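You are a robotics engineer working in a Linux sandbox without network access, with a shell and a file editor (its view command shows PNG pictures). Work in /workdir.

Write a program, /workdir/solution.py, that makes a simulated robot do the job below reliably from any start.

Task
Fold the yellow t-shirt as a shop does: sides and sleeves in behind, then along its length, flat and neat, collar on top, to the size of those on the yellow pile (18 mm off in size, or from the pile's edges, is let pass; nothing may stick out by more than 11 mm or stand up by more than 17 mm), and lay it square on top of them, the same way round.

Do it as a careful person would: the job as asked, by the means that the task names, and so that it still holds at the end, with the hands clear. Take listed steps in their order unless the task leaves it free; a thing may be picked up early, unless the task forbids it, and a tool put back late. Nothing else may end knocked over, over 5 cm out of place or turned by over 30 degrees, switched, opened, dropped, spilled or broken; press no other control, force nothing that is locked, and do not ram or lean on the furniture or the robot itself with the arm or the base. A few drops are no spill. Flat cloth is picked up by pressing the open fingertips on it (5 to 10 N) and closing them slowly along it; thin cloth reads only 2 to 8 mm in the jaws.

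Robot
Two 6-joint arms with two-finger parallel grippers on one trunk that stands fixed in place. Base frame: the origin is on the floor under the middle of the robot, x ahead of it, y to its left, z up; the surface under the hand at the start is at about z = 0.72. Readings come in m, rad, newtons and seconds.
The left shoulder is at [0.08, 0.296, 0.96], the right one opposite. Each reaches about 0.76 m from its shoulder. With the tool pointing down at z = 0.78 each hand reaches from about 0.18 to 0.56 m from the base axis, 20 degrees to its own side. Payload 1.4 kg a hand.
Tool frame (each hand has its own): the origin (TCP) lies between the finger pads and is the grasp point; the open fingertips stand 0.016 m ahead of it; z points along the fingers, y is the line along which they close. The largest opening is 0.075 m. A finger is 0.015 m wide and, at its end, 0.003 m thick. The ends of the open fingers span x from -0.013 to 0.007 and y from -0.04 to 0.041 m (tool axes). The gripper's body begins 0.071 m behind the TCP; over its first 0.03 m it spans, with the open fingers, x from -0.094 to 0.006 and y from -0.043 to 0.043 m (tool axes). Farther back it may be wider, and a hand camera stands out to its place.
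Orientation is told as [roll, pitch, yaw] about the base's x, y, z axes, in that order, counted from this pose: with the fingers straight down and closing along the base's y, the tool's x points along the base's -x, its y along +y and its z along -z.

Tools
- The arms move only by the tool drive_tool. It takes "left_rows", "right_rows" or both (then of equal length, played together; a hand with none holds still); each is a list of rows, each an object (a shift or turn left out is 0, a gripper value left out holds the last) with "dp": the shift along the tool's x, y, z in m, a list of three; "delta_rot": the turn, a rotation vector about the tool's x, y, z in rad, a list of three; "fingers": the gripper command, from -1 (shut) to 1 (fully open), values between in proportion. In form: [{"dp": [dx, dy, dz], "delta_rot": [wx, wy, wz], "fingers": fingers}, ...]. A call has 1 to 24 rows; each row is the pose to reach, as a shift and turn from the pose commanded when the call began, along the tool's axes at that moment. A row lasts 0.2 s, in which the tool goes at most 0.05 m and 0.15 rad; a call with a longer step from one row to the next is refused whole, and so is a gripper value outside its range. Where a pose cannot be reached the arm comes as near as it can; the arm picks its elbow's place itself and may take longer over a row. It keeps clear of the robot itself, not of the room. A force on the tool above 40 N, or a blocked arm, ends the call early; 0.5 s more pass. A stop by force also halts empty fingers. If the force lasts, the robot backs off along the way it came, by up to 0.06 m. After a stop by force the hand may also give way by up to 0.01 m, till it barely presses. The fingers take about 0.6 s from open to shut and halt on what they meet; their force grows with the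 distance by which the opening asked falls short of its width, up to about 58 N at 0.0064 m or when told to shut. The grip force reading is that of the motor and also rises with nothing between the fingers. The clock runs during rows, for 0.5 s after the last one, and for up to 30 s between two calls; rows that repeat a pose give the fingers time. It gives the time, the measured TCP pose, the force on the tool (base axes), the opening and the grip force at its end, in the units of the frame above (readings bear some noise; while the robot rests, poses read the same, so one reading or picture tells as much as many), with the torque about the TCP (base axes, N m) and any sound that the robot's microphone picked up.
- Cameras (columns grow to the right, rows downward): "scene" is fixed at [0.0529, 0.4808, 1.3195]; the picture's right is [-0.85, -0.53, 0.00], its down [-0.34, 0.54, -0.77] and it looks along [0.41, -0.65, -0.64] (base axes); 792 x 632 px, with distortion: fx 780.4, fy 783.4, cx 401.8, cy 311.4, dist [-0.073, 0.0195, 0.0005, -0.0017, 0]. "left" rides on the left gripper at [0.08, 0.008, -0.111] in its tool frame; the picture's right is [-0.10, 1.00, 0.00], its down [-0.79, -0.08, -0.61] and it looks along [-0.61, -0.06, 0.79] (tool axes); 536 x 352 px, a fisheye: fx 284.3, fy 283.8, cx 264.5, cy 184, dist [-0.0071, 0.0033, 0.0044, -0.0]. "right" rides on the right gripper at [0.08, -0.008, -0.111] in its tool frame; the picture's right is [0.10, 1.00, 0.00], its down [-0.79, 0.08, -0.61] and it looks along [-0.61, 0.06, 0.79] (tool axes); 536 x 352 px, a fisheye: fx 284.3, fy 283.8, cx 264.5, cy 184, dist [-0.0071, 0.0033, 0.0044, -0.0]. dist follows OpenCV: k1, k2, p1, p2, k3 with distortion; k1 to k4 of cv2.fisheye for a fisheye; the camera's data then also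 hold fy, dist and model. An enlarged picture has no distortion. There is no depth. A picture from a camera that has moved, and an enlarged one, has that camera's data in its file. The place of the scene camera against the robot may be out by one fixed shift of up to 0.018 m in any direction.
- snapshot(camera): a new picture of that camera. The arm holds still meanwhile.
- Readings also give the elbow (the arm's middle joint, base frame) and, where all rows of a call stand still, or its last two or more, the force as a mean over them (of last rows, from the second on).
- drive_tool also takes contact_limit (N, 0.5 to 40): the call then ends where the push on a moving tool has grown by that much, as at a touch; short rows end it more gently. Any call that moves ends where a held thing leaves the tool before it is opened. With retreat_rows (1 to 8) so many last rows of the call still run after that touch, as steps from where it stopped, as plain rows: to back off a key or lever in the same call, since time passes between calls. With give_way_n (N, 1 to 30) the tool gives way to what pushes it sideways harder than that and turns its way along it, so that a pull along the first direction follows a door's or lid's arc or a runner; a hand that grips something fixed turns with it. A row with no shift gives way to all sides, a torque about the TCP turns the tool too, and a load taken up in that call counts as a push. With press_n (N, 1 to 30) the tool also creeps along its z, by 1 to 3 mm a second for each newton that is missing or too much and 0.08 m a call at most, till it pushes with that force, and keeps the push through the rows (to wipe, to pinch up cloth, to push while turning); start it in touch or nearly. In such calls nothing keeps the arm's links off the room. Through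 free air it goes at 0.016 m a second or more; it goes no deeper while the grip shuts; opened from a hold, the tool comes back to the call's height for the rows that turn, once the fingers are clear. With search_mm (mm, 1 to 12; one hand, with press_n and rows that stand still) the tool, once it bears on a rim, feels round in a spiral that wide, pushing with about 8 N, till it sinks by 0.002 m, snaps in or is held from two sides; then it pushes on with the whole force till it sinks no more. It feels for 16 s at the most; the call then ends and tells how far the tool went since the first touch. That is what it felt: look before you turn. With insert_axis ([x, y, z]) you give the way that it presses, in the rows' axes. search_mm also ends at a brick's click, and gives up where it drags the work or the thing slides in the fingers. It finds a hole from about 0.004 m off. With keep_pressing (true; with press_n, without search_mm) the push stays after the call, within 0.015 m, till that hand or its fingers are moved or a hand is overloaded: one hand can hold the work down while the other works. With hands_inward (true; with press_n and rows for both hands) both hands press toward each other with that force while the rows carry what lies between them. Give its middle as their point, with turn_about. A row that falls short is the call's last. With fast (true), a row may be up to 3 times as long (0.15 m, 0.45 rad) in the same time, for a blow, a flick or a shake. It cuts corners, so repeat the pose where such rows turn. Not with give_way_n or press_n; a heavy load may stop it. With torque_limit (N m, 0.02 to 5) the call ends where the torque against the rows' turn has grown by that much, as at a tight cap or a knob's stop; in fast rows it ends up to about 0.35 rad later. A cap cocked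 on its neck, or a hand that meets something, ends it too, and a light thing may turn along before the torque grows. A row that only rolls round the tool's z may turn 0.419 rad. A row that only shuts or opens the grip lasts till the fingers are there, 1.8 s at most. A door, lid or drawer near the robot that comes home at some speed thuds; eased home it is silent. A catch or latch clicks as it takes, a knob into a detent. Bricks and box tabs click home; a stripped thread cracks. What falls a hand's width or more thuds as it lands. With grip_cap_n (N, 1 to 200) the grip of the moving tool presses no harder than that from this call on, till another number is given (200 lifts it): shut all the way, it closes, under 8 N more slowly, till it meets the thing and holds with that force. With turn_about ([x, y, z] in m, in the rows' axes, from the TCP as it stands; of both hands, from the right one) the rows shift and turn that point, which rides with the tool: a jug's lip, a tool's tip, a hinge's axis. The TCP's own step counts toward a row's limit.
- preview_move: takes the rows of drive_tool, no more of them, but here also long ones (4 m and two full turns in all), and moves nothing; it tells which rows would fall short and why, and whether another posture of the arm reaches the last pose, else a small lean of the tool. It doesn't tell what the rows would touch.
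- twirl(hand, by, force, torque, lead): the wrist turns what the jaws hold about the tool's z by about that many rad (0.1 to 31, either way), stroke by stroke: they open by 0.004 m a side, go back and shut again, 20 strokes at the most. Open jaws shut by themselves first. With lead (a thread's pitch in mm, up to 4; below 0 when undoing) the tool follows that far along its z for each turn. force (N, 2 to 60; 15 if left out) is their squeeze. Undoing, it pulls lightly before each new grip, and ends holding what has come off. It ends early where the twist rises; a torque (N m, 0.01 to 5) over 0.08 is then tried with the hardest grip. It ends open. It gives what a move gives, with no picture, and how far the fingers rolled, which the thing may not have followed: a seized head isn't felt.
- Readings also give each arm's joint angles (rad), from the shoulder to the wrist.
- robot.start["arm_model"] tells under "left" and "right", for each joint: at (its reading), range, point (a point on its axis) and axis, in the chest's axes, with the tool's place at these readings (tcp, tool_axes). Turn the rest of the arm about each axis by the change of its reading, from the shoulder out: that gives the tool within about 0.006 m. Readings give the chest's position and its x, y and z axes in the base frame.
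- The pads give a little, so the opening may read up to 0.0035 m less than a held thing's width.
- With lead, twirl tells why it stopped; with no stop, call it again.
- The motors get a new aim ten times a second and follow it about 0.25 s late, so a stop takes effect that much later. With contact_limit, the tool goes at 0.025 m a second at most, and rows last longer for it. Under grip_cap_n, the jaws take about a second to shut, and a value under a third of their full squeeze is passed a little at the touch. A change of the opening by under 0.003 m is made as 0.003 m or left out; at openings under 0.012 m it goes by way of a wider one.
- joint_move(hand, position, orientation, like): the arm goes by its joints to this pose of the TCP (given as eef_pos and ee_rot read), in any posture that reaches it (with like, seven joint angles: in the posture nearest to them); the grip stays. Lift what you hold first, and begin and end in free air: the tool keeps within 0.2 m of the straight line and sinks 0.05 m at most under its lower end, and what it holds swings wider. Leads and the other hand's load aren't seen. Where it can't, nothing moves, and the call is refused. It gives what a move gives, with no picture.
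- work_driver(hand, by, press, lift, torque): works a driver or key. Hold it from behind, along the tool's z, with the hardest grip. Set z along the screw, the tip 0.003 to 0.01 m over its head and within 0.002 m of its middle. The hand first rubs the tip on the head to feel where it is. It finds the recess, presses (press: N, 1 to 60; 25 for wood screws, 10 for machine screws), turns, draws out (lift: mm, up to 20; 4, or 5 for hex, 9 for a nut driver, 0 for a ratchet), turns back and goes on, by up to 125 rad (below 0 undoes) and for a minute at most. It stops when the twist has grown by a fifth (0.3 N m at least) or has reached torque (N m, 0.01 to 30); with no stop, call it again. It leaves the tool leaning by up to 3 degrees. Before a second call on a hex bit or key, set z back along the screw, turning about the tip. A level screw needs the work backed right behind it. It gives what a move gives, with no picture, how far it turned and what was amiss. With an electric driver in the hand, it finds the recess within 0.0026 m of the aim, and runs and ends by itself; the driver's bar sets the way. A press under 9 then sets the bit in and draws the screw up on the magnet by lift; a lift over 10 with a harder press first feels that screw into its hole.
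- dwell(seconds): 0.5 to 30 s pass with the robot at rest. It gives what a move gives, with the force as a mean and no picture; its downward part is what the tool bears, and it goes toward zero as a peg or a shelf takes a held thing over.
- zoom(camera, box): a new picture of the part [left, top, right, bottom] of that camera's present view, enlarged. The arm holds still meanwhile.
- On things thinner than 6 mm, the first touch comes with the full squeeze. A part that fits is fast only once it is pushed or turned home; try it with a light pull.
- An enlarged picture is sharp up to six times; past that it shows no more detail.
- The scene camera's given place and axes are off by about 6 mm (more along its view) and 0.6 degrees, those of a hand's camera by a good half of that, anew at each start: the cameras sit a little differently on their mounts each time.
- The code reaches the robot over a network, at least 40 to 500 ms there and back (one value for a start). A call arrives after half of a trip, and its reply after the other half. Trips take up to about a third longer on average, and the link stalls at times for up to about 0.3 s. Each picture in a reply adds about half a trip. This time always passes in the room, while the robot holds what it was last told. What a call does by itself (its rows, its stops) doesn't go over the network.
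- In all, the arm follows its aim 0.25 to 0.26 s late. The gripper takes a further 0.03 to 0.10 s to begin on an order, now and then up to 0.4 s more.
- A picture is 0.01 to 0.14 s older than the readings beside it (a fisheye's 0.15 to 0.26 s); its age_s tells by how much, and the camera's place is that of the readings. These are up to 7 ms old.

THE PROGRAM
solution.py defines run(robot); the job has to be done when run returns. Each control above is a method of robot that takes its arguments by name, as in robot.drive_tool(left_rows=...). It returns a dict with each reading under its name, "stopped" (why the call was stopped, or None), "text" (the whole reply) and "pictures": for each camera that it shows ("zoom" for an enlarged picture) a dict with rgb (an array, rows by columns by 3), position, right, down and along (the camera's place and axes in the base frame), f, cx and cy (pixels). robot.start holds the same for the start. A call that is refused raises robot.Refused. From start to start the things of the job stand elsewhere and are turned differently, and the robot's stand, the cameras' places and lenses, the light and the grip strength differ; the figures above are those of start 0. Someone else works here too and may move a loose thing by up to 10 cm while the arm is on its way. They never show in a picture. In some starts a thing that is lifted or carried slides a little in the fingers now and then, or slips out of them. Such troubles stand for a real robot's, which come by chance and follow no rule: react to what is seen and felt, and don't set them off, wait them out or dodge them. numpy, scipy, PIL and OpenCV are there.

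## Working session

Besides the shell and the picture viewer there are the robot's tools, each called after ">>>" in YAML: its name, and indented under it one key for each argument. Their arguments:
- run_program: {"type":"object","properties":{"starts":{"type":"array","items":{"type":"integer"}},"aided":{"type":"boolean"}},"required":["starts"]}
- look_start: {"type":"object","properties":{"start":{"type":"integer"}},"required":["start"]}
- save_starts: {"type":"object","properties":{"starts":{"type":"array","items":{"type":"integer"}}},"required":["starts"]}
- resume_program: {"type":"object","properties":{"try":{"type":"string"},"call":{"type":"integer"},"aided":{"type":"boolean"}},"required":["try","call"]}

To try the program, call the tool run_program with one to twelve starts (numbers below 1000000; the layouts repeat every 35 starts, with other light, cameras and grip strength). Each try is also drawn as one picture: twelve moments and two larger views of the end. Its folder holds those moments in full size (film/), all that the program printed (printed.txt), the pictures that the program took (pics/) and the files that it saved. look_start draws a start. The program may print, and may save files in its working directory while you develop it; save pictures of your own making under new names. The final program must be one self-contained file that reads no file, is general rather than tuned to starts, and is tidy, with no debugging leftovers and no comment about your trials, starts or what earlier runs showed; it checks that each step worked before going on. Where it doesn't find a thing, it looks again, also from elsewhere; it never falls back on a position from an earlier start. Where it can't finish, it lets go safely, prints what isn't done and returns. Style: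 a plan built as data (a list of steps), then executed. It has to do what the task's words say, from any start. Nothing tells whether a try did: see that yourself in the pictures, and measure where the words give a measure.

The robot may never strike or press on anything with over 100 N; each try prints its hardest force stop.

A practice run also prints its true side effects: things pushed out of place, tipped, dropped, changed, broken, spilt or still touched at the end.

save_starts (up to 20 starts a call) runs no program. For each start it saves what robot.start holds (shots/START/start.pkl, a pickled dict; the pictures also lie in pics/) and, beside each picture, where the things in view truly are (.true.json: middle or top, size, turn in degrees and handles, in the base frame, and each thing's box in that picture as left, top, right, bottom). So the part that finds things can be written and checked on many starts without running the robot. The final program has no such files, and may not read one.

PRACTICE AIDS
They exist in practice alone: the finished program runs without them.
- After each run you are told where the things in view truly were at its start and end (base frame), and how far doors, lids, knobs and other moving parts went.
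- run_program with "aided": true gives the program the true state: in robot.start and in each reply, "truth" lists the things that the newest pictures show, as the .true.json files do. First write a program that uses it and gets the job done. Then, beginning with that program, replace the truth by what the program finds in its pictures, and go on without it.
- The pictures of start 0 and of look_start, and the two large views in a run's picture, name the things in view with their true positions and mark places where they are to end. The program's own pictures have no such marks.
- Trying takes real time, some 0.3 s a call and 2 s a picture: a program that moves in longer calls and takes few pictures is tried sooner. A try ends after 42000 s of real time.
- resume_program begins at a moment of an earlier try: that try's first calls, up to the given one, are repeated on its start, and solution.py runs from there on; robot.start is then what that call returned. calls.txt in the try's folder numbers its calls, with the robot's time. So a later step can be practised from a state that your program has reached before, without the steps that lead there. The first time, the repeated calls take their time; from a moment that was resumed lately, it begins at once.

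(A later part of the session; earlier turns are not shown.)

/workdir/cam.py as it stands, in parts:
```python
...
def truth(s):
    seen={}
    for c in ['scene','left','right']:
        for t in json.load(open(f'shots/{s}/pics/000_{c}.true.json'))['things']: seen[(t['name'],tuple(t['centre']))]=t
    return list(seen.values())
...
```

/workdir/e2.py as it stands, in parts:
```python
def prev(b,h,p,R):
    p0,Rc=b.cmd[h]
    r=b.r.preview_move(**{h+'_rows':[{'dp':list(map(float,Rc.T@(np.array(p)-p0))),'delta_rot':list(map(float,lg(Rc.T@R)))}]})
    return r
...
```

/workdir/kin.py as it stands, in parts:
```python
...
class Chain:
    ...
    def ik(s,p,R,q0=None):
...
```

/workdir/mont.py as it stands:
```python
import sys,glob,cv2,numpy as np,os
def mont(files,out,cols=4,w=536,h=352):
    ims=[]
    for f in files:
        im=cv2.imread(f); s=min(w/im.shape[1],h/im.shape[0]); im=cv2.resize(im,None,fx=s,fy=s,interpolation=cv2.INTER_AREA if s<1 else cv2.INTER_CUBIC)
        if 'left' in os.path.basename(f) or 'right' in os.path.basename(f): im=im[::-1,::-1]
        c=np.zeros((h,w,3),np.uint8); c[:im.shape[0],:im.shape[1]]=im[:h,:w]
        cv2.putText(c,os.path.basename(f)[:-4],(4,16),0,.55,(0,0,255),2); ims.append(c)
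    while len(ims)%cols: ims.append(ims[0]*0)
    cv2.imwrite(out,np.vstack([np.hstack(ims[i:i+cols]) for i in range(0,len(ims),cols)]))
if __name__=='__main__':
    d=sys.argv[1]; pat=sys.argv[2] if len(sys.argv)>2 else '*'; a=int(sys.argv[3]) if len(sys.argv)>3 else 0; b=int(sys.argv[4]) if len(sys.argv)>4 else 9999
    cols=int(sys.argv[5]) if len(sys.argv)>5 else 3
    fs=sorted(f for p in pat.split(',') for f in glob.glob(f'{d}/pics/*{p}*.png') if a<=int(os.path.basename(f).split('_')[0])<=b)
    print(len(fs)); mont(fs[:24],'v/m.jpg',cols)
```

View /workdir/v/m.jpg

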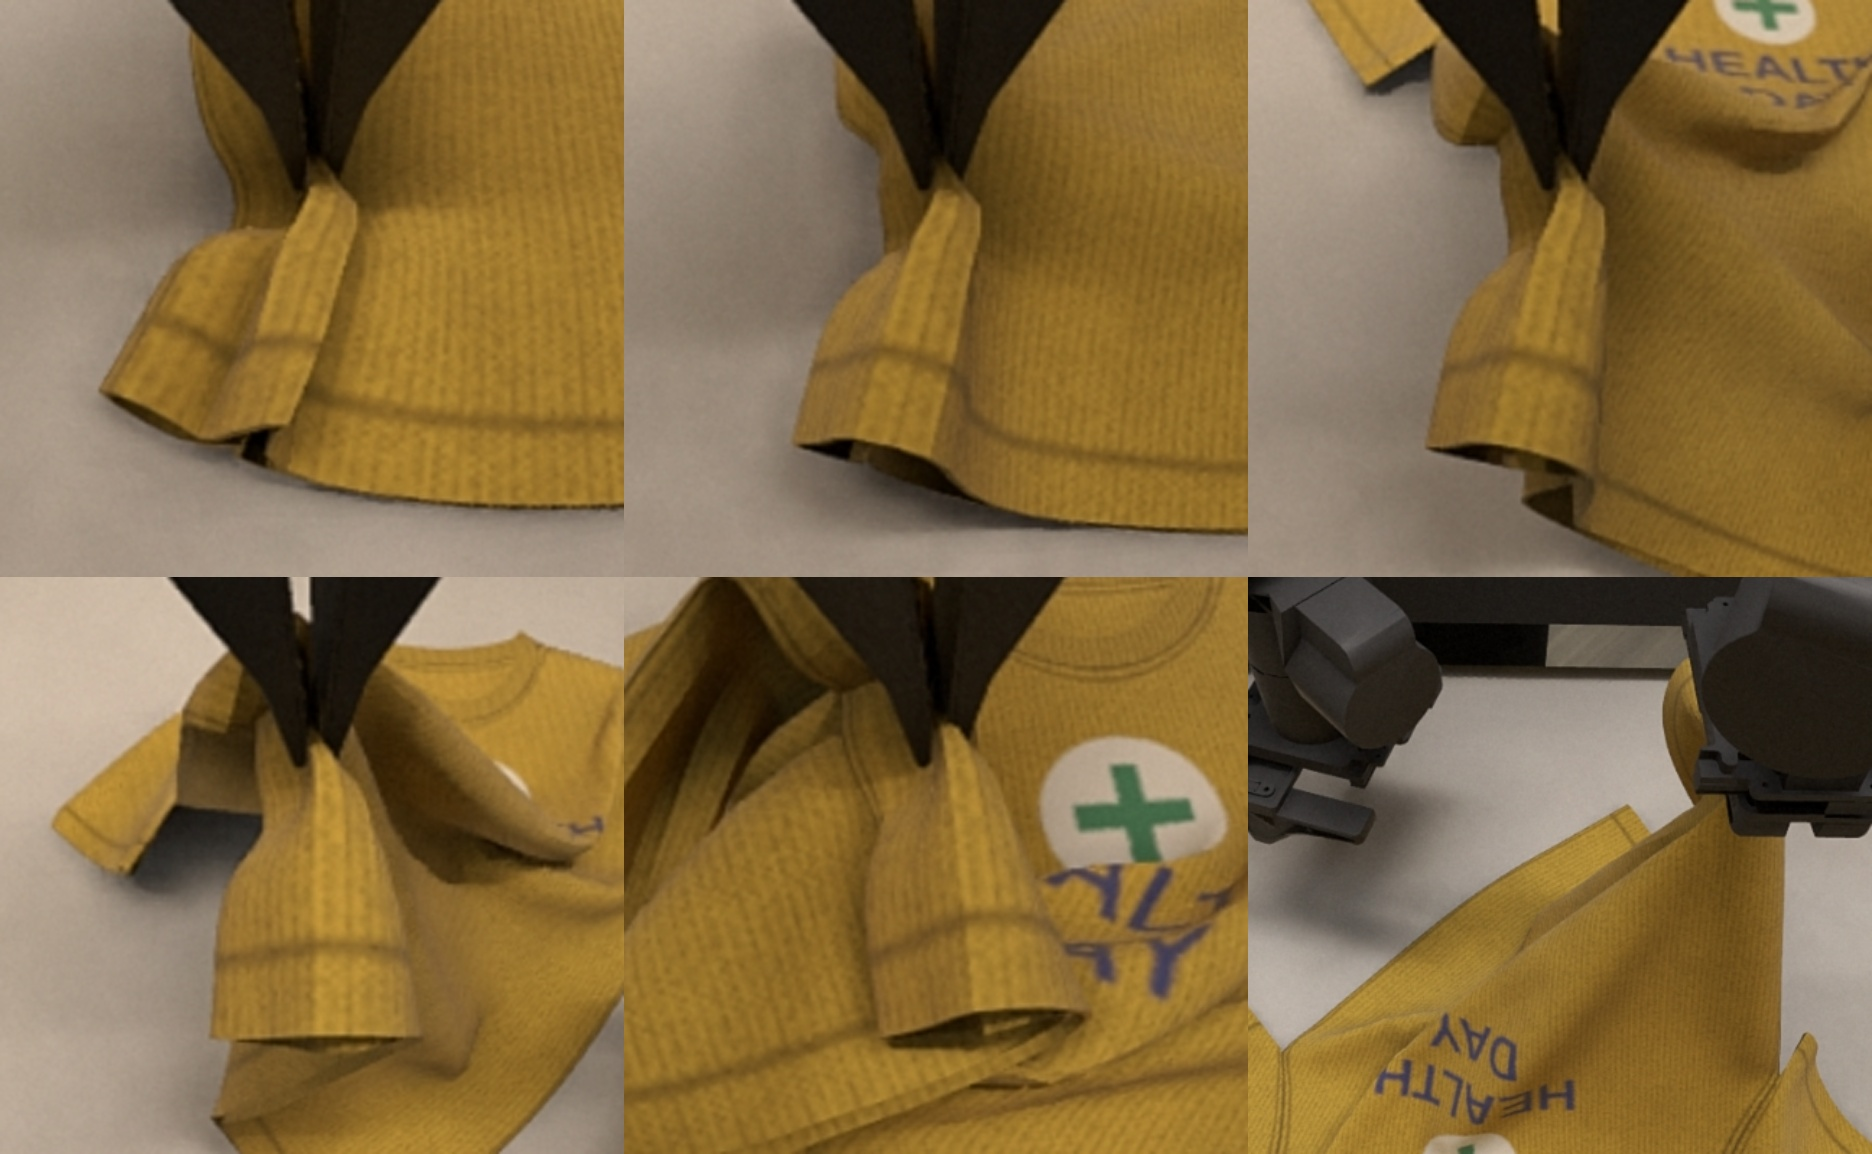

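```bash
cd /workdir; cat > lib1.py <<'E'
import numpy as np, pickle, time
from scipy.spatial.transform import Rotation as Rot
R0=np.diag([-1.,1,-1])
def rv(v): return Rot.from_rotvec(v).as_matrix()
def lg(R): return Rot.from_matrix(R).as_rotvec()
def rpy(r): return Rot.from_euler('xyz',r).as_matrix()@R0
H=('left','right')
def ori(yaw=0,tilt=0,lean=0):
    """yaw; tilt of the fingers towards the heading; lean of the fingers to the right of the heading (deg)"""
    return rv([0,0,np.radians(yaw)])@rv([-np.radians(lean),0,0])@rv([0,-np.radians(tilt),0])@R0
def tip(p,R): return np.array(p,float)-R[:,2]*.016,R
def fing(w): return 2*w/.075-1
def ease(n): 
    t=np.arange(1,n+1)/n; return t-np.sin(2*np.pi*t)/(2*np.pi)*.8
class Bot:
    def __init__(s,robot):
        s.r=robot; s.last=robot.start; s.log=[]; s.t0=time.time(); s.rec('start',robot.start)
    def pose(s,h): return np.array(s.last[h+'_eef_pos']),rpy(s.last[h+'_ee_rot'])
    def tip(s,h): p,R=s.pose(h); return p+R[:,2]*.016
    def rec(s,tag,r,**kw):
        d=dict(r); d['tag']=tag; d.update(kw); s.log.append(d)
    def save(s): pickle.dump(s.log,open('log.pkl','wb'))
    def rows(s,paths,tag='',ref=None,**kw):
        a={}
        for h,path in paths.items():
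            p0,Rc=ref[h] if ref else s.pose(h); rows=[]
            for p,R,f in path:
                row={'dp':list(map(float,Rc.T@(p-p0))),'delta_rot':list(map(float,lg(Rc.T@R)))}
                if f is not None: row['fingers']=float(f)
                rows.append(row)
            a[h+'_rows']=rows
        r=s.r.drive_tool(**a,**kw); s.last=r; s.rec(tag,r)
        print(f"{tag} t={r['clock']:.1f} real={time.time()-s.t0:.0f}",r['stopped'] or '')
        for h in paths:
            print('    ',h,'tip',np.round(s.tip(h),4),'err',np.round((s.pose(h)[0]-paths[h][-1][0])*1e3,1),'rerr',np.round(np.degrees(lg(s.pose(h)[1]@paths[h][-1][1].T)),1),'F',r[h+'_force'],'open',r[h+'_opening'],r[h+'_grip_force'])
        for l in r['text'].split('\n'):
            if 'reach' in l or 'sound' in l or 'left the' in l: print('    >>',l)
        return r
    def play(s,paths,tag='',**kw):
        out={h:[] for h in paths}; prev={h:s.pose(h) for h in paths}; n=len(next(iter(paths.values())))
        for i in range(n):
            k=int(np.ceil(max(max(np.linalg.norm(paths[h][i][0]-prev[h][0])/.048,np.linalg.norm(lg(paths[h][i][1]@prev[h][1].T))/.145,1e-6) for h in paths)))
            for h in paths:
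                p,R,f=paths[h][i]; w=lg(R@prev[h][1].T)
                out[h]+=[(prev[h][0]+(p-prev[h][0])*j/k,rv(w*j/k)@prev[h][1],f) for j in range(1,k+1)]; prev[h]=(p,R)
        n=len(next(iter(out.values()))); ref=None
        for i in range(0,n,24):
            r=s.rows({h:q[i:i+24] for h,q in out.items()},tag,ref,**kw)
            if r['stopped']:break
            ref={h:q[min(n,i+24)-1][:2] for h,q in out.items()}
        return r
    def go(s,tag='',f=None,n=1,**t):
        kw={k:t.pop(k) for k in list(t) if k not in H}; paths={}
        for h,(p,R) in t.items():
            p0,Ra=s.pose(h); w=lg(R@Ra.T)
            paths[h]=[(p0+(np.array(p)-p0)*k,rv(w*k)@Ra,f) for k in (ease(n) if n>1 else [1])]
        return s.play(paths,tag,**kw)
    def still(s,hs,fs,tag='',**kw): return s.rows({h:[(*s.pose(h),f) for f in fs] for h in hs},tag,**kw)
    def snap(s,*cams,tag=''):
        for cam in cams:
            r=s.r.snapshot(camera=cam); s.rec('snap '+tag,{**s.last,**r})
def shirt_frame(t):
    c=np.array(t['own_corners'])[:,:2]; o=(c[0]+c[1])/2; u=(c[2]+c[3])/2-o; u/=np.linalg.norm(u); return o,u,np.array([-u[1],u[0]])
def bar(c,tilts):
    """c = x,y,z,heading,lean,span"""
    d=np.array([np.cos(np.radians(c[3])),np.sin(np.radians(c[3])),0])*c[5]/2
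    return {'left':tip(c[:3]+d,ori(c[3],tilts[0],c[4])),'right':tip(c[:3]-d,ori(c[3],tilts[1],c[4]))}
E
cat > t1.py <<'E'
from lib1 import *
from kin import Chain
from cam import truth
for s in [5,19,23,11]:
    d=pickle.load(open(f'shots/{s}/start.pkl','rb')); ch={h:Chain(d['arm_model'][h]) for h in H}
    t=[x for x in truth(s) if 'neck' in x][0]; o,u,v=shirt_frame(t); psi=np.degrees(np.arctan2(u[1],u[0]))
    a=o+u*.045+v*.1075; b=o+u*.445+v*.1075
    print(s,a,b,psi)
    for tl in range(0,50,5):
        if ch['left'].ik(*tip([*b,.75],ori(psi,tl)))[1]<1e-3: break
    print('tilt',tl)
    m=(a+b)/2
    for c in [[*m,.72,psi,0,.4],[.38,m[1]-.05,.85,psi+20,0,.4],[.36,0.0,1.,psi+60,20,.4],[.3,0,1.12,90,45,.4],[.53,0,.9,90,30,.4],[.35,0,.73,90,50,.4]]:
        P=bar(np.array(c),(tl,0)); print(np.round(c,2),[(np.round(q,2),round(e,3)) for q,e in (ch[h].ik(*P[h]) for h in H)])
E
python3 t1.py | sed 's/np.float64//g;s/array//g'
```

```text
5 [0.20702504 0.10434882] [0.60698455 0.09865729] -0.8152794793829772
tilt 25
[ 0.41  0.1   0.72 -0.82  0.    0.4 ] [(([0.38, 1.29, 0.  , 0.77, 0.67, 1.72, 0.33]), (0.0)), (([1.13, 0.95, 0.  , 1.43, 0.76, 1.57, 1.14]), (0.0))]
[ 0.38  0.05  0.85 19.18  0.    0.4 ] [(([0.39, 0.96, 0.  , 0.89, 0.96, 1.85, 0.68]), (0.0)), (([1.05, 0.37, 0.  , 1.85, 0.92, 1.57, 0.71]), (0.0))]
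[ 0.36  0.    1.   59.18 20.    0.4 ] [(([0.37, 0.2 , 0.  , 1.53, 1.  , 1.94, 1.4 ]), (0.0)), (([ 0.87, -0.06,  0.  ,  1.79,  1.36,  1.92, -0.17]), (0.0))]
[ 0.3   0.    1.12 90.   45.    0.4 ] [(([ 0.89, -0.31,  0.  ,  1.66,  1.54,  2.46,  2.06]), (0.088)), (([ 0.91, -0.41,  0.  ,  1.77,  1.23,  2.17, -0.83]), (0.0))]
[ 0.53  0.    0.9  90.   30.    0.4 ] [(([0.35, 0.45, 0.  , 1.64, 0.71, 2.16, 1.93]), (0.0)), (([ 0.36,  0.43,  0.  ,  1.69,  0.53,  1.75, -1.25]), (0.0))]
[ 0.35  0.    0.73 90.   50.    0.4 ] [(([ 0.74,  0.65,  0.  ,  2.75, -0.64,  2.46,  2.06]), (0.056)), (([ 0.76,  0.76,  0.  ,  2.79, -1.11,  2.13, -1.02]), (0.0))]
19 [0.19857914 0.09905849] [0.59831698 0.113538  ] 2.074489954396687
tilt 20
[0.4  0.11 0.72 2.07 0.   0.4 ] [(([0.35, 1.35, 0.  , 0.63, 0.84, 1.7 , 0.36]), (0.0)), (([1.14, 0.93, 0.  , 1.48, 0.73, 1.57, 1.11]), (0.0))]
[ 0.38  0.06  0.85 22.07  0.    0.4 ] [(([0.35, 1.02, 0.  , 0.74, 1.11, 1.8 , 0.7 ]), (0.0)), (([1.04, 0.36, 0.  , 1.86, 0.92, 1.57, 0.65]), (0.0))]
[ 0.36  0.    1.   62.07 20.    0.4 ] [(([0.33, 0.18, 0.  , 1.54, 1.03, 1.86, 1.42]), (0.0)), (([ 0.84, -0.08,  0.  ,  1.8 ,  1.33,  1.91, -0.26]), (0.0))]
[ 0.3   0.    1.12 90.   45.    0.4 ] [(([ 0.83, -0.4 ,  0.  ,  1.71,  1.54,  2.38,  2.06]), (0.073)), (([ 0.91, -0.4 ,  0.  ,  1.77,  1.23,  2.16, -0.83]), (0.0))]
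[ 0.53  0.    0.9  90.   30.    0.4 ] [(([0.31, 0.41, 0.  , 1.69, 0.64, 2.06, 1.88]), (0.0)), (([ 0.36,  0.43,  0.  ,  1.69,  0.53,  1.75, -1.25]), (0.0))]
[ 0.35  0.    0.73 90.   50.    0.4 ] [(([ 0.69,  0.69,  0.  ,  2.83, -0.89,  2.38,  2.06]), (0.028)), (([ 0.76,  0.76,  0.  ,  2.79, -1.12,  2.13, -1.02]), (0.0))]
23 [0.26368364 0.15074243] [0.66362694 0.15747722] 0.9647341214082792
tilt 30
[0.46 0.15 0.72 0.96 0.   0.4 ] [(([0.25, 1.45, 0.  , 0.47, 0.72, 1.71, 0.24]), (0.0)), (([1.07, 1.26, 0.  , 0.81, 1.07, 1.57, 1.05]), (0.0))]
[ 0.38  0.1   0.85 20.96  0.    0.4 ] [(([0.3 , 0.76, 0.  , 1.26, 0.69, 1.89, 0.6 ]), (0.0)), (([1.11, 0.52, 0.  , 1.63, 1.  , 1.57, 0.74]), (0.0))]
[ 0.36  0.    1.   60.96 20.    0.4 ] [(([0.42, 0.18, 0.  , 1.56, 1.01, 2.06, 1.48]), (0.0)), (([ 0.85, -0.07,  0.  ,  1.8 ,  1.34,  1.91, -0.23]), (0.0))]
[ 0.3   0.    1.12 90.   45.    0.4 ] [(([ 0.94, -0.21,  0.  ,  1.6 ,  1.54,  2.54,  2.06]), (0.108)), (([ 0.91, -0.4 ,  0.  ,  1.77,  1.23,  2.17, -0.83]), (0.0))]
[ 0.53  0.    0.9  90.   30.    0.4 ] [(([0.38, 0.5 , 0.  , 1.58, 0.79, 2.25, 2.  ]), (0.0)), (([ 0.36,  0.43,  0.  ,  1.69,  0.53,  1.75, -1.25]), (0.0))]
[ 0.35  0.    0.73 90.   50.    0.4 ] [(([ 0.78,  0.64,  0.  ,  2.67, -0.39,  2.53,  2.06]), (0.086)), (([ 0.76,  0.76,  0.  ,  2.79, -1.11,  2.13, -1.02]), (0.0))]
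11 [0.27114651 0.16201508] [0.66660242 0.10189334] -8.644564099783224
tilt 35
[ 0.47  0.13  0.72 -8.64  0.    0.4 ] [(([0.34, 1.41, 0.  , 0.58, 0.54, 1.68, 0.15]), (0.0)), (([1.06, 1.31, 0.  , 0.71, 1.12, 1.57, 1.21]), (0.0))]
[ 0.38  0.08  0.85 11.36  0.    0.4 ] [(([0.4 , 0.78, 0.  , 1.26, 0.57, 1.9 , 0.51]), (0.0)), (([1.13, 0.52, 0.  , 1.63, 1.  , 1.57, 0.93]), (0.0))]
[ 0.36  0.    1.   51.36 20.    0.4 ] [(([0.45, 0.25, 0.  , 1.51, 0.9 , 2.09, 1.32]), (0.0)), (([ 0.95, -0.01,  0.  ,  1.74,  1.44,  1.92,  0.06]), (0.0))]
[ 0.3   0.    1.12 90.   45.    0.4 ] [(([ 0.99, -0.09,  0.  ,  1.51,  1.54,  2.62,  2.06]), (0.135)), (([ 0.91, -0.4 ,  0.  ,  1.77,  1.23,  2.17, -0.83]), (0.0))]
[ 0.53  0.    0.9  90.   30.    0.4 ] [(([0.41, 0.55, 0.  , 1.5 , 0.89, 2.33, 2.06]), (0.003)), (([ 0.36,  0.43,  0.  ,  1.69,  0.53,  1.75, -1.25]), (0.0))]
[ 0.35  0.    0.73 90.   50.    0.4 ] [(([ 0.81,  0.65,  0.  ,  2.57, -0.12,  2.59,  2.06]), (0.12)), (([ 0.76,  0.76,  0.  ,  2.79, -1.11,  2.13, -1.02]), (0.0))]
```

```bash
cd /workdir; cat >> lib1.py <<'E'
def rod(a,t):
    c,s=np.cos(t),np.sin(t); x,y,z=a; k=1-c
    return np.array([[c+x*x*k,x*y*k-z*s,x*z*k+y*s],[x*y*k+z*s,c+y*y*k,y*z*k-x*s],[x*z*k-y*s,y*z*k+x*s,c+z*z*k]])
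def lgf(R):
    w=np.array([R[2,1]-R[1,2],R[0,2]-R[2,0],R[1,0]-R[0,1]])/2; s=np.linalg.norm(w); c=(np.trace(R)-1)/2
    return w if s<1e-9 else w*np.arctan2(s,c)/s
class Chain:
    def __init__(s,m,chest=(0,0,.96)):
        k=[0,1,3,4,5,6]
        s.at=np.array(m['at'])[k];s.pt=np.array(m['point'])[k]+chest;s.ax=np.array(m['axis'])[k];s.R=np.array(m['tool_axes']).T;s.rng=np.array(m['range'])[k]+[.06,-.06]
        s.ax=s.ax/np.linalg.norm(s.ax,axis=1,keepdims=True); u,_,vt=np.linalg.svd(s.R); s.R=u@vt; s.tip=np.array(m['tcp'])+chest+s.R[:,2]*.016
        s.rng[2,0]=.45
    def fk(s,q):
        R=np.eye(3);t=np.zeros(3);P=np.zeros((6,3));A=np.zeros((6,3))
        for i in range(6):
            P[i]=R@s.pt[i]+t;A[i]=R@s.ax[i]; R=R@rod(s.ax[i],q[i]-s.at[i]); t=P[i]-R@s.pt[i]
        return R@s.tip+t,R@s.R,P,A
    def ik(s,p,R,q=None):
        q=np.array(s.at if q is None else q,float); w=.02
        for it in range(40):
            p1,R1,P,A=s.fk(q); e=np.r_[p-p1,w*lgf(R@R1.T)]; J=np.vstack([np.cross(A,p1-P).T,w*A.T]); free=np.ones(6,bool)
            for _ in range(3):
                Jf=J*free; dq=np.linalg.solve(Jf.T@Jf+2e-5*np.eye(6),Jf.T@e)
                hit=free&(((q<=s.rng[:,0]+1e-9)&(dq<0))|((q>=s.rng[:,1]-1e-9)&(dq>0)))
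                if not hit.any():break
                free&=~hit
            m=np.abs(dq).max(); q=np.clip(q+dq*min(1,.3/max(m,1e-9)),s.rng[:,0],s.rng[:,1])
            if m<1e-3:break
        p1,R1,_,_=s.fk(q); return q,p1,R1
def spline(W,n):
    from scipy.interpolate import PchipInterpolator
    W=np.array(W,float); d=np.r_[0,np.cumsum(np.linalg.norm(np.diff(W[:,:3],axis=0),axis=1))]
    return PchipInterpolator(d/d[-1],W)(ease(n))
def barpath(ch,C,f=None):
    out={h:[] for h in H}; q={h:None for h in H}; worst={h:0 for h in H}
    for c in C:
        d=np.array([np.cos(np.radians(c[3])),np.sin(np.radians(c[3])),0])*c[5]/2
        for h,p,R in (('left',c[:3]+d,ori(c[3],c[6],c[4])),('right',c[:3]-d,ori(c[3],c[7],c[4]))):
            q[h],p1,R1=ch[h].ik(p,R,q[h]); worst[h]=max(worst[h],np.degrees(np.linalg.norm(lgf(R@R1.T)))); out[h].append((*tip(p,R1),f))
    print('worst rot',worst); return out
E
cat > e3.py <<'E'
def plan(start,t,cy,ua,ub,op):
    ch={h:Chain(start['arm_model'][h]) for h in H}
    o,u,v=shirt_frame(t); psi=np.degrees(np.arctan2(u[1],u[0]))
    a=o+u*ua+v*.1075; bb=o+u*ub+v*.1075; m=(a+bb)/2; sp=ub-ua
    for tl in range(0,45,3):
        R=ori(psi,tl); q,p1,R1=ch['left'].ik(np.r_[bb,.75],R)
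        if np.linalg.norm(lgf(R@R1.T))<.01: break
    hd=72; n=np.array([np.sin(np.radians(hd)),-np.cos(np.radians(hd))]); c0=np.array([.31,cy]); ridge=op/2-.003; Ht=.397-ridge
    def W(s,h,lean): return [*(c0+n*s),.722+h,hd,lean,sp,8,0]
    lift=spline([[*m,.725,psi,0,sp,tl,0],[m[0]-.01,m[1]-.03,.82,psi+8,5,sp,tl,0],[(m[0]+c0[0])/2,(m[1]+cy)/2-.03,.98,(psi+hd)/2,22,sp,tl/2+8,8],W(0,Ht+.04,40)],20)
    d=.03
    lay1=spline([W(0,Ht+.04,40),W(.03,Ht-.01,38),W(.182+d,Ht-.182,25)],12)
    e=.182+.01-(.215-ridge)
    lay2=spline([W(.182+d,Ht-.182,25),W(.12,.13,28),W(e+.02,.045,38),W(e,.012,40)],12)
    return ch,a,bb,psi,tl,[barpath(ch,c) for c in (lift,lay1,lay2)],n
def run(robot):
    b=Bot(robot); t=[x for x in robot.start['truth'] if 'neck' in x][0]
    key=round(t['centre'][0],3)
    cy,ua,ub,op={.42:(.03,.045,.445,.075),.417:(0.0,.05,.445,.05),.48:(.03,.025,.43,.06)}[key]
    ch,a,bb,psi,tl,P,n=plan(robot.start,t,cy,ua,ub,op)
    RL,RR=ori(psi,tl),ori(psi,0)
    b.go('a',left=tip([bb[0]-.05,bb[1]+.03,.85],RL),right=tip([a[0]+.03,a[1]-.08,.85],RR),f=fing(op))
    b.go('b',left=tip([*bb,.745],RL),right=tip([*a,.745],RR),n=5)
    b.snap('left','right','scene')
    b.go('c',left=tip([*bb,.732],RL),right=tip([*a,.732],RR))
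    b.still(H,[fing(op)]*6,'press',press_n=5)
    b.still(H,np.linspace(fing(op)-.15,-1,8),'close',press_n=5)
    b.snap('left','right')
    b.play({h:p[:9] for h,p in P[0].items()},'lift'); b.snap('scene','right')
    b.play({h:p[9:] for h,p in P[0].items()},'lift'); b.snap('scene','left','right')
    b.play(P[1],'lay1'); b.snap('scene','left','right')
    b.play(P[2],'lay2'); b.snap('scene','left','right')
    b.still(H,[fing(.025)]*2,'open')
    b.go('back',**{h:(b.pose(h)[0]+np.r_[-n*.04,.05],b.pose(h)[1]) for h in H},n=3)
    b.go('up',left=([.3,.15,.98],ori()),right=([.3,-.12,.98],ori()),f=1)
    b.snap('scene','left','right')
    b.save()
E
cat lib1.py e3.py > solution.py; python3 - <<'E'
from solution import *
from cam import truth
for s,a in [(5,(.03,.045,.445,.075)),(19,(0.0,.05,.445,.05)),(23,(.03,.025,.43,.06))]:
    d=pickle.load(open(f'shots/{s}/start.pkl','rb')); t=[x for x in truth(s) if 'neck' in x][0]; t0=time.time(); r=plan(d,t,*a); print(r[1:5],time.time()-t0)
E
```

```text
worst rot {'left': np.float64(0.021913448963631208), 'right': np.float64(13.553128012866942)}
worst rot {'left': np.float64(0.007848281399109567), 'right': np.float64(11.649920775713644)}
worst rot {'left': np.float64(0.010416097669888803), 'right': np.float64(0.009776812103395061)}
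(array([0.20702504, 0.10434882]), array([0.60698455, 0.09865729]), np.float64(-0.8152794793829772), 24) 0.13476347923278809
worst rot {'left': np.float64(0.01885378061775462), 'right': np.float64(14.96885401619767)}
worst rot {'left': np.float64(0.011435843884603572), 'right': np.float64(13.14543769772512)}
worst rot {'left': np.float64(0.01058547415406989), 'right': np.float64(0.008905168926026103)}
(array([0.20357586, 0.09923948]), array([0.59831698, 0.113538  ]), np.float64(2.074489954396687), 21) 0.11441230773925781
worst rot {'left': np.float64(0.03249265945464183), 'right': np.float64(14.84147891121364)}
worst rot {'left': np.float64(0.008457137679434831), 'right': np.float64(13.216292971808084)}
worst rot {'left': np.float64(0.011433616662146373), 'right': np.float64(0.01184703403789253)}
(array([0.24368648, 0.15040569]), array([0.64862907, 0.15722467]), np.float64(0.9647341214082792), 27) 0.12655377388000488
```

>>> run_program:
  starts: [5,19,23]
  aided: true

```text
start 5: the program ran to its end; ended at 38 s after 31 calls; force stops 0; side effects: none; picture: runs/006_start5/film.png
truly, at the start (base frame, m): yellow t-shirt middle [0.42, -0.006, 0.722], its own corners (two of the hem, then the upper outer ends) [[0.163, 0.18, 0.722], [0.158, -0.185, 0.723], [0.543, -0.282, 0.723], [0.551, 0.266, 0.723]], the middle of its top edge [0.644, -0.01, 0.722], 100% lying open; folded yellow t-shirt middle [0.328, -0.399, 0.772], turned -76.0 degrees; folded yellow t-shirt middle [0.34, -0.393, 0.751], turned -75.0 degrees; folded yellow t-shirt middle [0.333, -0.389, 0.73], turned -78.0 degrees; red tape gun middle [0.364, 0.464, 0.749], turned 10.0 degrees
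truly, at the end (base frame, m): yellow t-shirt middle [0.406, 0.016, 0.728], its own corners (two of the hem, then the upper outer ends) [[0.319, -0.228, 0.722], [0.344, -0.237, 0.722], [0.378, 0.129, 0.721], [0.514, 0.114, 0.726]], the middle of its top edge [0.482, 0.224, 0.722], 46% lying open; folded yellow t-shirt middle [0.328, -0.399, 0.772], turned -76.0 degrees; folded yellow t-shirt middle [0.34, -0.393, 0.751], turned -75.0 degrees; folded yellow t-shirt middle [0.333, -0.389, 0.73], turned -78.0 degrees; red tape gun middle [0.364, 0.464, 0.749], turned 10.0 degrees
.1, 3.5, 5.7] open 0.0749 0.1
     right tip [0.2035 0.0993 0.7275] err [ -3.4  -3.3 -12.4] rerr [-0.8  1.  -0.1] F [-0.4, -1.2, 0.9] open 0.075 0.1
close t=17.1 real=271 
     left tip [0.6165 0.095  0.727 ] err [ 3.1 -2.3 -3.5] rerr [-0.  -0.5 -0.2] F [-4.6, 0.8, 6.1] open 0.0027 18.7
     right tip [0.1924 0.0963 0.7221] err [-10.2  -2.9  -5.4] rerr [-0.2  3.1 -0.4] F [0.0, -1.8, 6.7] open 0.0027 56.9
lift t=20.0 real=331 
     left tip [0.5732 0.1143 0.8811] err [-0.5  1.8 -7.9] rerr [ 0.6  1.2 -0.2] F [7.7, -2.9, 0.9] open 0.0027 18.2
     right tip [ 0.1956 -0.0038  0.8816] err [ 1.9  3.3 -7.6] rerr [ 1.6 -4.4  0.3] F [2.2, 3.7, 0.8] open 0.0027 57.2
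lift t=24.3 real=410 
     left tip [0.3696 0.2195 1.1239] err [-2.2 -0.7 -0.6] rerr [ 0.1 -0.  -0.2] F [2.2, 0.4, 1.0] open 0.0026 18.1
     right tip [ 0.2484 -0.1562  1.1226] err [ 0.3  3.9 -1.8] rerr [0.3 0.3 0.1] F [-0.2, 0.6, -1.3] open 0.0027 57.2
lay1 t=28.0 real=480 
     left tip [0.577  0.1553 0.9049] err [3.5 0.6 2.3] rerr [-0.5 -0.3  0.2] F [-4.5, 1.0, -1.4] open 0.0026 17.7
     right tip [ 0.4514 -0.2283  0.9072] err [ 1.4 -2.5  4.6] rerr [-0.4 -0.8  0. ] F [-2.9, 0.6, -0.9] open 0.0026 57.2
lay2 t=31.3 real=541 
     left tip [0.3894 0.2145 0.7481] err [ 6.8 -2.3 14.3] rerr [0.5 0.7 0. ] F [0.0, -0.4, 2.2] open 0.0026 17.4
     right tip [ 0.2687 -0.1688  0.7571] err [ 9.9 -5.2 23.4] rerr [0.6 1.8 0.2] F [1.4, -1.7, 1.6] open 0.0027 57.1
    >> right hand out of reach, approached as far as the arm can: row 10 (row 10: the arm would meet the robot's body; short by 0.009 m and 0.0 rad)
open t=33.3 real=576 
     left tip [0.3886 0.2143 0.747 ] err [-0.8 -0.2 -1.1] rerr [-0.1  0.   0. ] F [1.2, -1.1, 1.1] open 0.0246 0.0
     right tip [ 0.269  -0.1699  0.7566] err [ 0.3 -1.1 -0.5] rerr [ 0.1 -0.2 -0.1] F [1.0, 0.9, -0.6] open 0.0248 0.0
back t=34.3 real=590 
     left tip [0.3589 0.2235 0.7855] err [  8.3  -3.2 -11.5] rerr [0.2 0.3 0.1] F [0.9, -0.8, -2.2] open 0.0246 0.0
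     right tip [ 0.2477 -0.1637  0.7844] err [ 16.7  -6.1 -22.3] rerr [-0.4  0.   0.1] F [-0.4, -0.9, -1.5] open 0.0248 0.0
    >> right hand out of reach, approached as far as the arm can: row 2 (row 2: the arm would meet the robot's body; short by 0.013 m and 0.0 rad)
up t=37.2 real=595 
     left tip [0.2998 0.1515 0.963 ] err [-0.2  1.5 -1. ] rerr [-0.1 -0.1  0.3] F [-0.5, 0.2, -1.0] open 0.0747 0.0
     right tip [ 0.299  -0.1207  0.964 ] err [-1.1 -0.6  0. ] rerr [-0.3 -0.2  0.4] F [-2.3, -2.3, -1.7] open 0.0746 0.0

start 19: the program ran to its end; ended at 32 s after 31 calls; force stops 0; side effects: none; picture: runs/006_start19/film.png
truly, at the start (base frame, m): yellow t-shirt middle [0.417, -0.001, 0.722], its own corners (two of the hem, then the upper outer ends) [[0.151, 0.172, 0.722], [0.164, -0.192, 0.723], [0.554, -0.27, 0.723], [0.534, 0.278, 0.723]], the middle of its top edge [0.641, 0.007, 0.722], 100% lying open; folded yellow t-shirt middle [0.347, -0.449, 0.772], turned -76.0 degrees; folded yellow t-shirt middle [0.358, -0.443, 0.751], turned -75.0 degrees; red tape gun middle [0.364, 0.414, 0.749], turned 10.0 degrees; folded yellow t-shirt middle [0.351, -0.439, 0.73], turned -78.0 degrees
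truly, at the end (base frame, m): yellow t-shirt middle [0.419, 0.13, 0.746], its own corners (two of the hem, then the upper outer ends) [[0.32, 0.193, 0.722], [0.382, 0.013, 0.723], [0.426, 0.211, 0.732], [0.499, 0.139, 0.759]], the middle of its top edge [0.465, 0.219, 0.731], 24% lying open; red tape gun middle [0.364, 0.414, 0.749], turned 10.0 degrees; folded yellow t-shirt middle [0.347, -0.449, 0.772], turned -76.0 degrees; folded yellow t-shirt middle [0.358, -0.443, 0.751], turned -75.0 degrees; folded yellow t-shirt middle [0.351, -0.439, 0.73], turned -78.0 degrees
se t=10.1 real=122 
     left tip [0.6053 0.1137 0.7249] err [ 3.8 -1.5 -0.8] rerr [ 0.1 -0.9  0.1] F [-4.4, 1.8, 7.2] open 0.0034 59.9
     right tip [0.1968 0.1001 0.7369] err [-2.9  1.5 -2.1] rerr [ 0.8  1.2 -0. ] F [2.7, -1.8, 6.2] open 0.0 46.3
lift t=11.0 real=144 
     left tip [0.6036 0.1123 0.7264] err [  42.4   -8.7 -167.4] rerr [ 12.    0.6 -18.5] F [6.7, -0.9, 2.9] open 0.0034 59.7
     right tip [0.1968 0.1001 0.7369] err [   7.3  117.7 -156.6] rerr [ 11.4   8.6 -19.1] F [3.4, -2.7, 5.8] open 0.0 45.7
    >> right hand out of reach, approached as far as the arm can: row 1 (row 1: the arm would meet the robot's body; short by 0.009 m and 0.052 rad)
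lift t=15.6 real=240 
     left tip [0.3749 0.1898 1.1387] err [4.4 1.9 2.2] rerr [ 0.7  2.6 -0.4] F [-2.0, -0.5, -3.3] open 0.0034 59.7
     right tip [ 0.238  -0.1832  1.1362] err [-11.4   4.7  -1.3] rerr [-0.5 -2.6  0.1] F [-0.1, 0.6, -1.7] open 0.0 46.1
lay1 t=18.9 real=303 
     left tip [0.5774 0.1198 0.9201] err [ 4.5 -2.5  4.9] rerr [-0.4 -1.1  0.1] F [-6.5, 2.6, -2.7] open 0.0034 60.4
     right tip [ 0.4503 -0.2552  0.9164] err [-0.3 -1.6  1.4] rerr [-0.7 -0.1 -0.5] F [-2.1, 0.1, 0.4] open 0.0 46.2
lay2 t=21.9 real=358 
     left tip [0.3762 0.1853 0.75  ] err [ 6.4 -3.  16.2] rerr [0.3 1.2 0.3] F [0.5, -0.1, 2.4] open 0.0034 60.4
     right tip [ 0.2628 -0.1908  0.7647] err [15.2 -3.6 31. ] rerr [0.8 2.  0.7] F [-0.2, -1.1, 1.8] open 0.0 45.8
    >> right hand out of reach, approached as far as the arm can: row 10 (row 10: the arm would meet the robot's body; short by 0.018 m and 0.017 rad)
open t=27.9 real=478 
     left tip [0.3752 0.1855 0.7488] err [-1.   0.3 -1.1] rerr [-0.3  0.1 -0.1] F [0.4, -1.0, 1.0] open 0.0253 0.1
     right tip [ 0.2626 -0.1907  0.7643] err [-0.2  0.2 -0.4] rerr [-0.1 -0.4 -0.4] F [0.5, -0.9, 1.4] open 0.025 0.1
back t=28.9 real=493 
     left tip [0.3467 0.1952 0.7883] err [  9.5  -2.7 -10.5] rerr [-0.2 -0.   0.2] F [1.2, -1.3, -2.4] open 0.0253 0.0
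     right tip [ 0.2482 -0.1865  0.785 ] err [ 23.6  -8.2 -29.3] rerr [-0.1  0.1  0. ] F [0.4, 0.9, -1.9] open 0.025 0.1
    >> right hand out of reach, approached as far as the arm can: row 2 (row 2: the arm would meet the robot's body; short by 0.024 m and 0.0 rad)
up t=31.7 real=497 
     left tip [0.2976 0.147  0.9651] err [-2.4 -3.   1.1] rerr [0.1 0.1 0.2] F [-2.6, 1.4, -1.5] open 0.075 0.0
     right tip [ 0.3004 -0.1223  0.9637] err [ 0.4 -2.3 -0.3] rerr [ 0.1 -0.1  0.2] F [-3.8, -2.4, -2.2] open 0.075 0.1

start 23: the program ran to its end; ended at 33 s after 31 calls; force stops 0; side effects: none; picture: runs/006_start23/film.png
truly, at the start (base frame, m): yellow t-shirt middle [0.48, 0.047, 0.722], its own corners (two of the hem, then the upper outer ends) [[0.217, 0.225, 0.722], [0.224, -0.14, 0.723], [0.611, -0.225, 0.723], [0.602, 0.323, 0.723]], the middle of its top edge [0.704, 0.051, 0.722], 100% lying open; folded yellow t-shirt middle [0.354, -0.401, 0.772], turned -79.0 degrees; folded yellow t-shirt middle [0.366, -0.395, 0.751], turned -78.0 degrees; folded yellow t-shirt middle [0.359, -0.391, 0.73], turned -80.0 degrees; red tape gun middle [0.364, 0.464, 0.749], turned 10.0 degrees
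truly, at the end (base frame, m): yellow t-shirt middle [0.48, 0.047, 0.722], its own corners (two of the hem, then the upper outer ends) [[0.217, 0.225, 0.722], [0.224, -0.14, 0.723], [0.611, -0.225, 0.723], [0.602, 0.323, 0.723]], the middle of its top edge [0.704, 0.051, 0.722], 100% lying open; folded yellow t-shirt middle [0.354, -0.401, 0.772], turned -79.0 degrees; folded yellow t-shirt middle [0.366, -0.395, 0.751], turned -78.0 degrees; folded yellow t-shirt middle [0.359, -0.391, 0.73], turned -80.0 degrees; red tape gun middle [0.364, 0.464, 0.749], turned 10.0 degrees
en 0.0 41.7
     right tip [0.2526 0.132  0.7497] err [ 0.1 -0.4 -7.4] rerr [ 0.1 -0.1 -0.1] F [-0.7, -0.2, -0.1] open 0.0 40.4
lift t=11.6 real=37 
     left tip [0.649  0.1636 0.7489] err [  45.1    0.  -146.8] rerr [ 12.4   0.3 -19.1] F [7.3, -2.4, -0.6] open 0.0 41.4
     right tip [0.2498 0.136  0.7423] err [  28.1  109.7 -153.1] rerr [ 11.7   5.9 -19.1] F [-3.5, -6.8, 1.3] open 0.0 40.8
    >> left hand out of reach, approached as far as the arm can: row 1 (row 1: the arm would meet the other arm; short by 0.019 m and 0.0 rad)
    >> right hand out of reach, approached as far as the arm can: row 1 (row 1: the arm would meet the other arm; short by 0.019 m and 0.0 rad)
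lift t=16.9 real=53 
     left tip [0.3716 0.2216 1.1305] err [-1.  -0.9 -1.5] rerr [ 0.  -0.  -0.2] F [1.2, -0.2, 0.0] open 0.0 41.7
     right tip [ 0.2475 -0.1584  1.133 ] err [0.1 4.2 1. ] rerr [-0.1  0.3 -0.2] F [0.1, -1.9, -2.5] open 0.0 40.0
lay1 t=21.2 real=68 
     left tip [0.5747 0.1589 0.9093] err [ 0.5  1.9 -0.8] rerr [-0.3 -0.1 -0. ] F [-5.2, 1.6, -0.8] open 0.0 42.0
     right tip [ 0.4496 -0.2302  0.9118] err [ 0.4 -2.1  1.7] rerr [-0.2 -0.6 -0.1] F [-1.9, 0.4, 0.4] open 0.0 40.5
lay2 t=25.0 real=83 
     left tip [0.3825 0.2188 0.751 ] err [ 6.4 -2.7 17.2] rerr [0.4 1.1 0.4] F [-0.1, -0.5, 2.7] open 0.0 41.7
     right tip [ 0.2659 -0.1677  0.7608] err [15.1 -4.1 27.1] rerr [0.6 1.8 0.4] F [-0.1, -0.1, 0.8] open 0.0 40.9
    >> right hand out of reach, approached as far as the arm can: row 10 (row 10: the arm would meet the robot's body; short by 0.015 m and 0.017 rad)
open t=27.5 real=92 
     left tip [0.3818 0.2189 0.7505] err [-0.7  0.1 -0.5] rerr [ 0.1 -0.  -0.2] F [-0.6, 0.1, 0.2] open 0.0251 0.1
     right tip [ 0.2656 -0.1675  0.7607] err [-0.3  0.2 -0.1] rerr [0.  0.1 0.1] F [-0.5, 0.3, 0.2] open 0.0251 0.1
back t=28.7 real=95 
     left tip [0.3527 0.2295 0.7878] err [  8.8  -1.8 -12.7] rerr [-0.1 -0.4  0.1] F [1.3, -1.8, -1.5] open 0.0251 0.1
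     right tip [ 0.2476 -0.1626  0.7813] err [ 20.   -7.5 -29.4] rerr [-0.   0.2  0.1] F [1.0, -0.3, -0.9] open 0.0251 0.0
    >> right hand out of reach, approached as far as the arm can: row 2 (row 2: the arm would meet the robot's body; short by 0.022 m and 0.0 rad)
up t=31.6 real=101 
     left tip [0.3001 0.1487 0.9661] err [ 0.1 -1.2  2.1] rerr [-0.2  0.2  0. ] F [-2.9, 2.7, -2.9] open 0.075 0.0
     right tip [ 0.3015 -0.1208  0.9666] err [ 1.4 -0.7  2.6] rerr [-0.4 -0.5 -0.3] F [-2.9, -2.7, -1.6] open 0.0747 0.1
```

```bash
cd /workdir; for s in 5 19 23; do head -24 runs/006_start$s/printed.txt | cut -c1-220; done; python3 mont.py runs/006_start5 '*' 1 99 4
```

```text
worst rot {'left': np.float64(0.021913448963631208), 'right': np.float64(13.553128012866942)}
worst rot {'left': np.float64(0.007848281399109567), 'right': np.float64(11.649920775713644)}
worst rot {'left': np.float64(0.010416097669888803), 'right': np.float64(0.009776812103395061)}
a t=1.8 real=5 
     left tip [0.5559 0.1273 0.8501] err [-1.1 -1.3  0.1] rerr [-0.1 -0.   0.2] F [-3.1, 1.4, 0.8] open 0.075 0.1
     right tip [0.2369 0.0256 0.852 ] err [-0.1  1.3  2. ] rerr [0.  0.2 0.1] F [-3.3, -4.3, -0.4] open 0.075 0.1
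b t=3.5 real=14 
     left tip [0.6087 0.0998 0.7434] err [ 1.6  1.2 -1.6] rerr [-0.1 -0.3  0.1] F [-9.7, 3.2, 1.1] open 0.075 0.0
     right tip [0.2073 0.1031 0.7439] err [ 0.4 -1.2 -1.1] rerr [0.  0.3 0.1] F [-0.4, -3.3, 1.5] open 0.075 0.1
c t=5.0 real=30 
     left tip [0.6082 0.0979 0.7353] err [ 1.2 -0.7  3.3] rerr [ 0.   0.1 -0.1] F [-9.2, 4.2, 2.2] open 0.075 0.0
     right tip [0.2072 0.1028 0.7399] err [ 0.2 -1.4  7.9] rerr [-0.4  0.  -0.3] F [-0.5, -1.0, 0.0] open 0.075 0.1
    >> right hand out of reach, approached as far as the arm can: row 1 (row 1: the arm would meet the robot's body; short by 0.008 m and 0.0 rad)
press t=6.8 real=57 
     left tip [0.6133 0.0973 0.7304] err [ 5.  -0.5 -4.9] rerr [-0.2 -0.3  0. ] F [-11.1, 3.5, 5.7] open 0.0749 0.1
     right tip [0.2035 0.0993 0.7275] err [ -3.4  -3.3 -12.4] rerr [-0.8  1.  -0.1] F [-0.4, -1.2, 0.9] open 0.075 0.1
close t=17.1 real=271 
     left tip [0.6165 0.095  0.727 ] err [ 3.1 -2.3 -3.5] rerr [-0.  -0.5 -0.2] F [-4.6, 0.8, 6.1] open 0.0027 18.7
     right tip [0.1924 0.0963 0.7221] err [-10.2  -2.9  -5.4] rerr [-0.2  3.1 -0.4] F [0.0, -1.8, 6.7] open 0.0027 56.9
lift t=20.0 real=331 
     left tip [0.5732 0.1143 0.8811] err [-0.5  1.8 -7.9] rerr [ 0.6  1.2 -0.2] F [7.7, -2.9, 0.9] open 0.0027 18.2
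     right tip [ 0.1956 -0.0038  0.8816] err [ 1.9  3.3 -7.6] rerr [ 1.6 -4.4  0.3] F [2.2, 3.7, 0.8] open 0.0027 57.2
lift t=24.3 real=410 
     left tip [0.3696 0.2195 1.1239] err [-2.2 -0.7 -0.6] rerr [ 0.1 -0.  -0.2] F [2.2, 0.4, 1.0] open 0.0026 18.1
worst rot {'left': np.float64(0.01885378061775462), 'right': np.float64(14.96885401619767)}
worst rot {'left': np.float64(0.011435843884603572), 'right': np.float64(13.14543769772512)}
worst rot {'left': np.float64(0.01058547415406989), 'right': np.float64(0.008905168926026103)}
a t=2.0 real=6 
     left tip [0.5503 0.1431 0.8503] err [ 2.  -0.4  0.3] rerr [-0.2 -0.   0.1] F [-7.3, 2.7, -1.9] open 0.05 0.1
     right tip [0.2343 0.0213 0.8512] err [0.7 2.  1.2] rerr [ 0.2 -0.1 -0.2] F [-2.3, -4.4, 0.6] open 0.05 0.0
b t=3.6 real=10 
     left tip [0.597  0.1155 0.7465] err [-1.4  2.   1.5] rerr [ 0.  -0.2 -0.1] F [-5.8, 2.3, 1.3] open 0.05 0.1
     right tip [0.2034 0.0979 0.7449] err [-0.1 -1.3 -0.1] rerr [-0.1  0.3  0.1] F [-2.7, -5.0, 1.4] open 0.05 0.1
c t=4.7 real=21 
     left tip [0.5985 0.1146 0.7313] err [ 0.2  1.1 -0.6] rerr [ 0.1  0.3 -0.1] F [-5.5, 2.6, 1.3] open 0.05 0.0
     right tip [0.2027 0.0982 0.7409] err [-0.8 -1.   8.9] rerr [-0.1  0.4  0.2] F [0.6, -1.0, 3.4] open 0.05 0.0
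    >> right hand out of reach, approached as far as the arm can: row 1 (row 1: the arm would meet the robot's body; short by 0.007 m and 0.0 rad)
press t=6.5 real=51 
     left tip [0.6012 0.1151 0.7256] err [ 2.8  0.5 -5.7] rerr [0.1 0.1 0. ] F [-6.0, 2.3, 5.5] open 0.05 0.3
     right tip [0.2    0.0984 0.739 ] err [-2.4  0.2 -1.9] rerr [ 0.2  1.  -0. ] F [1.4, 0.6, 5.8] open 0.05 0.1
close t=10.1 real=122 
     left tip [0.6053 0.1137 0.7249] err [ 3.8 -1.5 -0.8] rerr [ 0.1 -0.9  0.1] F [-4.4, 1.8, 7.2] open 0.0034 59.9
     right tip [0.1968 0.1001 0.7369] err [-2.9  1.5 -2.1] rerr [ 0.8  1.2 -0. ] F [2.7, -1.8, 6.2] open 0.0 46.3
lift t=11.0 real=144 
     left tip [0.6036 0.1123 0.7264] err [  42.4   -8.7 -167.4] rerr [ 12.    0.6 -18.5] F [6.7, -0.9, 2.9] open 0.0034 59.7
     right tip [0.1968 0.1001 0.7369] err [   7.3  117.7 -156.6] rerr [ 11.4   8.6 -19.1] F [3.4, -2.7, 5.8] open 0.0 45.7
    >> right hand out of reach, approached as far as the arm can: row 1 (row 1: the arm would meet the robot's body; short by 0.009 m and 0.052 rad)
lift t=15.6 real=240 
worst rot {'left': np.float64(0.03249265945464183), 'right': np.float64(14.84147891121364)}
worst rot {'left': np.float64(0.008457137679434831), 'right': np.float64(13.216292971808084)}
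worst rot {'left': np.float64(0.011433616662146373), 'right': np.float64(0.01184703403789253)}
a t=2.0 real=5 
     left tip [0.5939 0.1878 0.8503] err [-4.7  0.6  0.3] rerr [-0.1  0.4  0.4] F [-6.2, 1.5, -1.6] open 0.06 0.1
     right tip [0.2735 0.0697 0.8517] err [-0.2 -0.8  1.7] rerr [ 0.3  0.2 -0.3] F [-3.0, -5.5, -0.8] open 0.06 0.0
b t=3.6 real=8 
     left tip [0.6392 0.1661 0.7743] err [-9.6  8.9 29.2] rerr [ 0.  -0.5 -0.4] F [2.3, -1.1, 1.3] open 0.06 0.0
     right tip [0.2528 0.1315 0.77  ] err [  9.1 -19.   25. ] rerr [0.3 0.  0.4] F [-3.9, -5.7, 0.5] open 0.06 0.0
    >> left hand out of reach, approached as far as the arm can: row 4 (row 4: the arm would meet the other arm; short by 0.026 m and 0.0 rad)
    >> right hand out of reach, approached as far as the arm can: row 4 (row 4: the arm would meet the other arm; short by 0.023 m and 0.0 rad)
c t=5.6 real=18 stopped in row 1 (left hand): the arm was blocked (arm near the other arm); the commanded pose is now the measured one
     left tip [0.6392 0.1661 0.7739] err [-9.6  8.9 41.8] rerr [ 0.  -0.5 -0.4] F [-0.9, 0.4, -0.7] open 0.06 0.1
     right tip [0.2526 0.132  0.7698] err [  8.9 -18.5  37.8] rerr [0.4 0.  0.4] F [-0.1, 2.4, 0.3] open 0.06 0.1
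    >> left hand out of reach, approached as far as the arm can: row 1 (row 1: the arm would meet the other arm; short by 0.034 m and 0.0 rad)
    >> right hand out of reach, approached as far as the arm can: row 1 (row 1: the arm would meet the other arm; short by 0.032 m and 0.0 rad)
press t=7.5 real=23 
     left tip [0.6445 0.1658 0.7633] err [  5.3  -0.3 -10.6] rerr [0.1 0.1 0.2] F [-4.0, 1.0, 1.1] open 0.06 0.1
     right tip [0.2525 0.1324 0.7571] err [ -0.1   0.4 -12.7] rerr [0. 0. 0.] F [-0.2, -0.4, 0.9] open 0.06 0.2
close t=9.9 real=29 
     left tip [0.6483 0.1652 0.7565] err [ 3.8 -0.6 -6.8] rerr [-0.1 -0.   0.1] F [-7.7, 2.8, 0.1] open 0.0 41.7
     right tip [0.2526 0.132  0.7497] err [ 0.1 -0.4 -7.4] rerr [ 0.1 -0.1 -0.1] F [-0.7, -0.2, -0.1] open 0.0 40.4
lift t=11.6 real=37 
     left tip [0.649  0.1636 0.7489] err [  45.1    0.  -146.8] rerr [ 12.4   0.3 -19.1] F [7.3, -2.4, -0.6] open 0.0 41.4
19
```

View /workdir/v/m.jpg

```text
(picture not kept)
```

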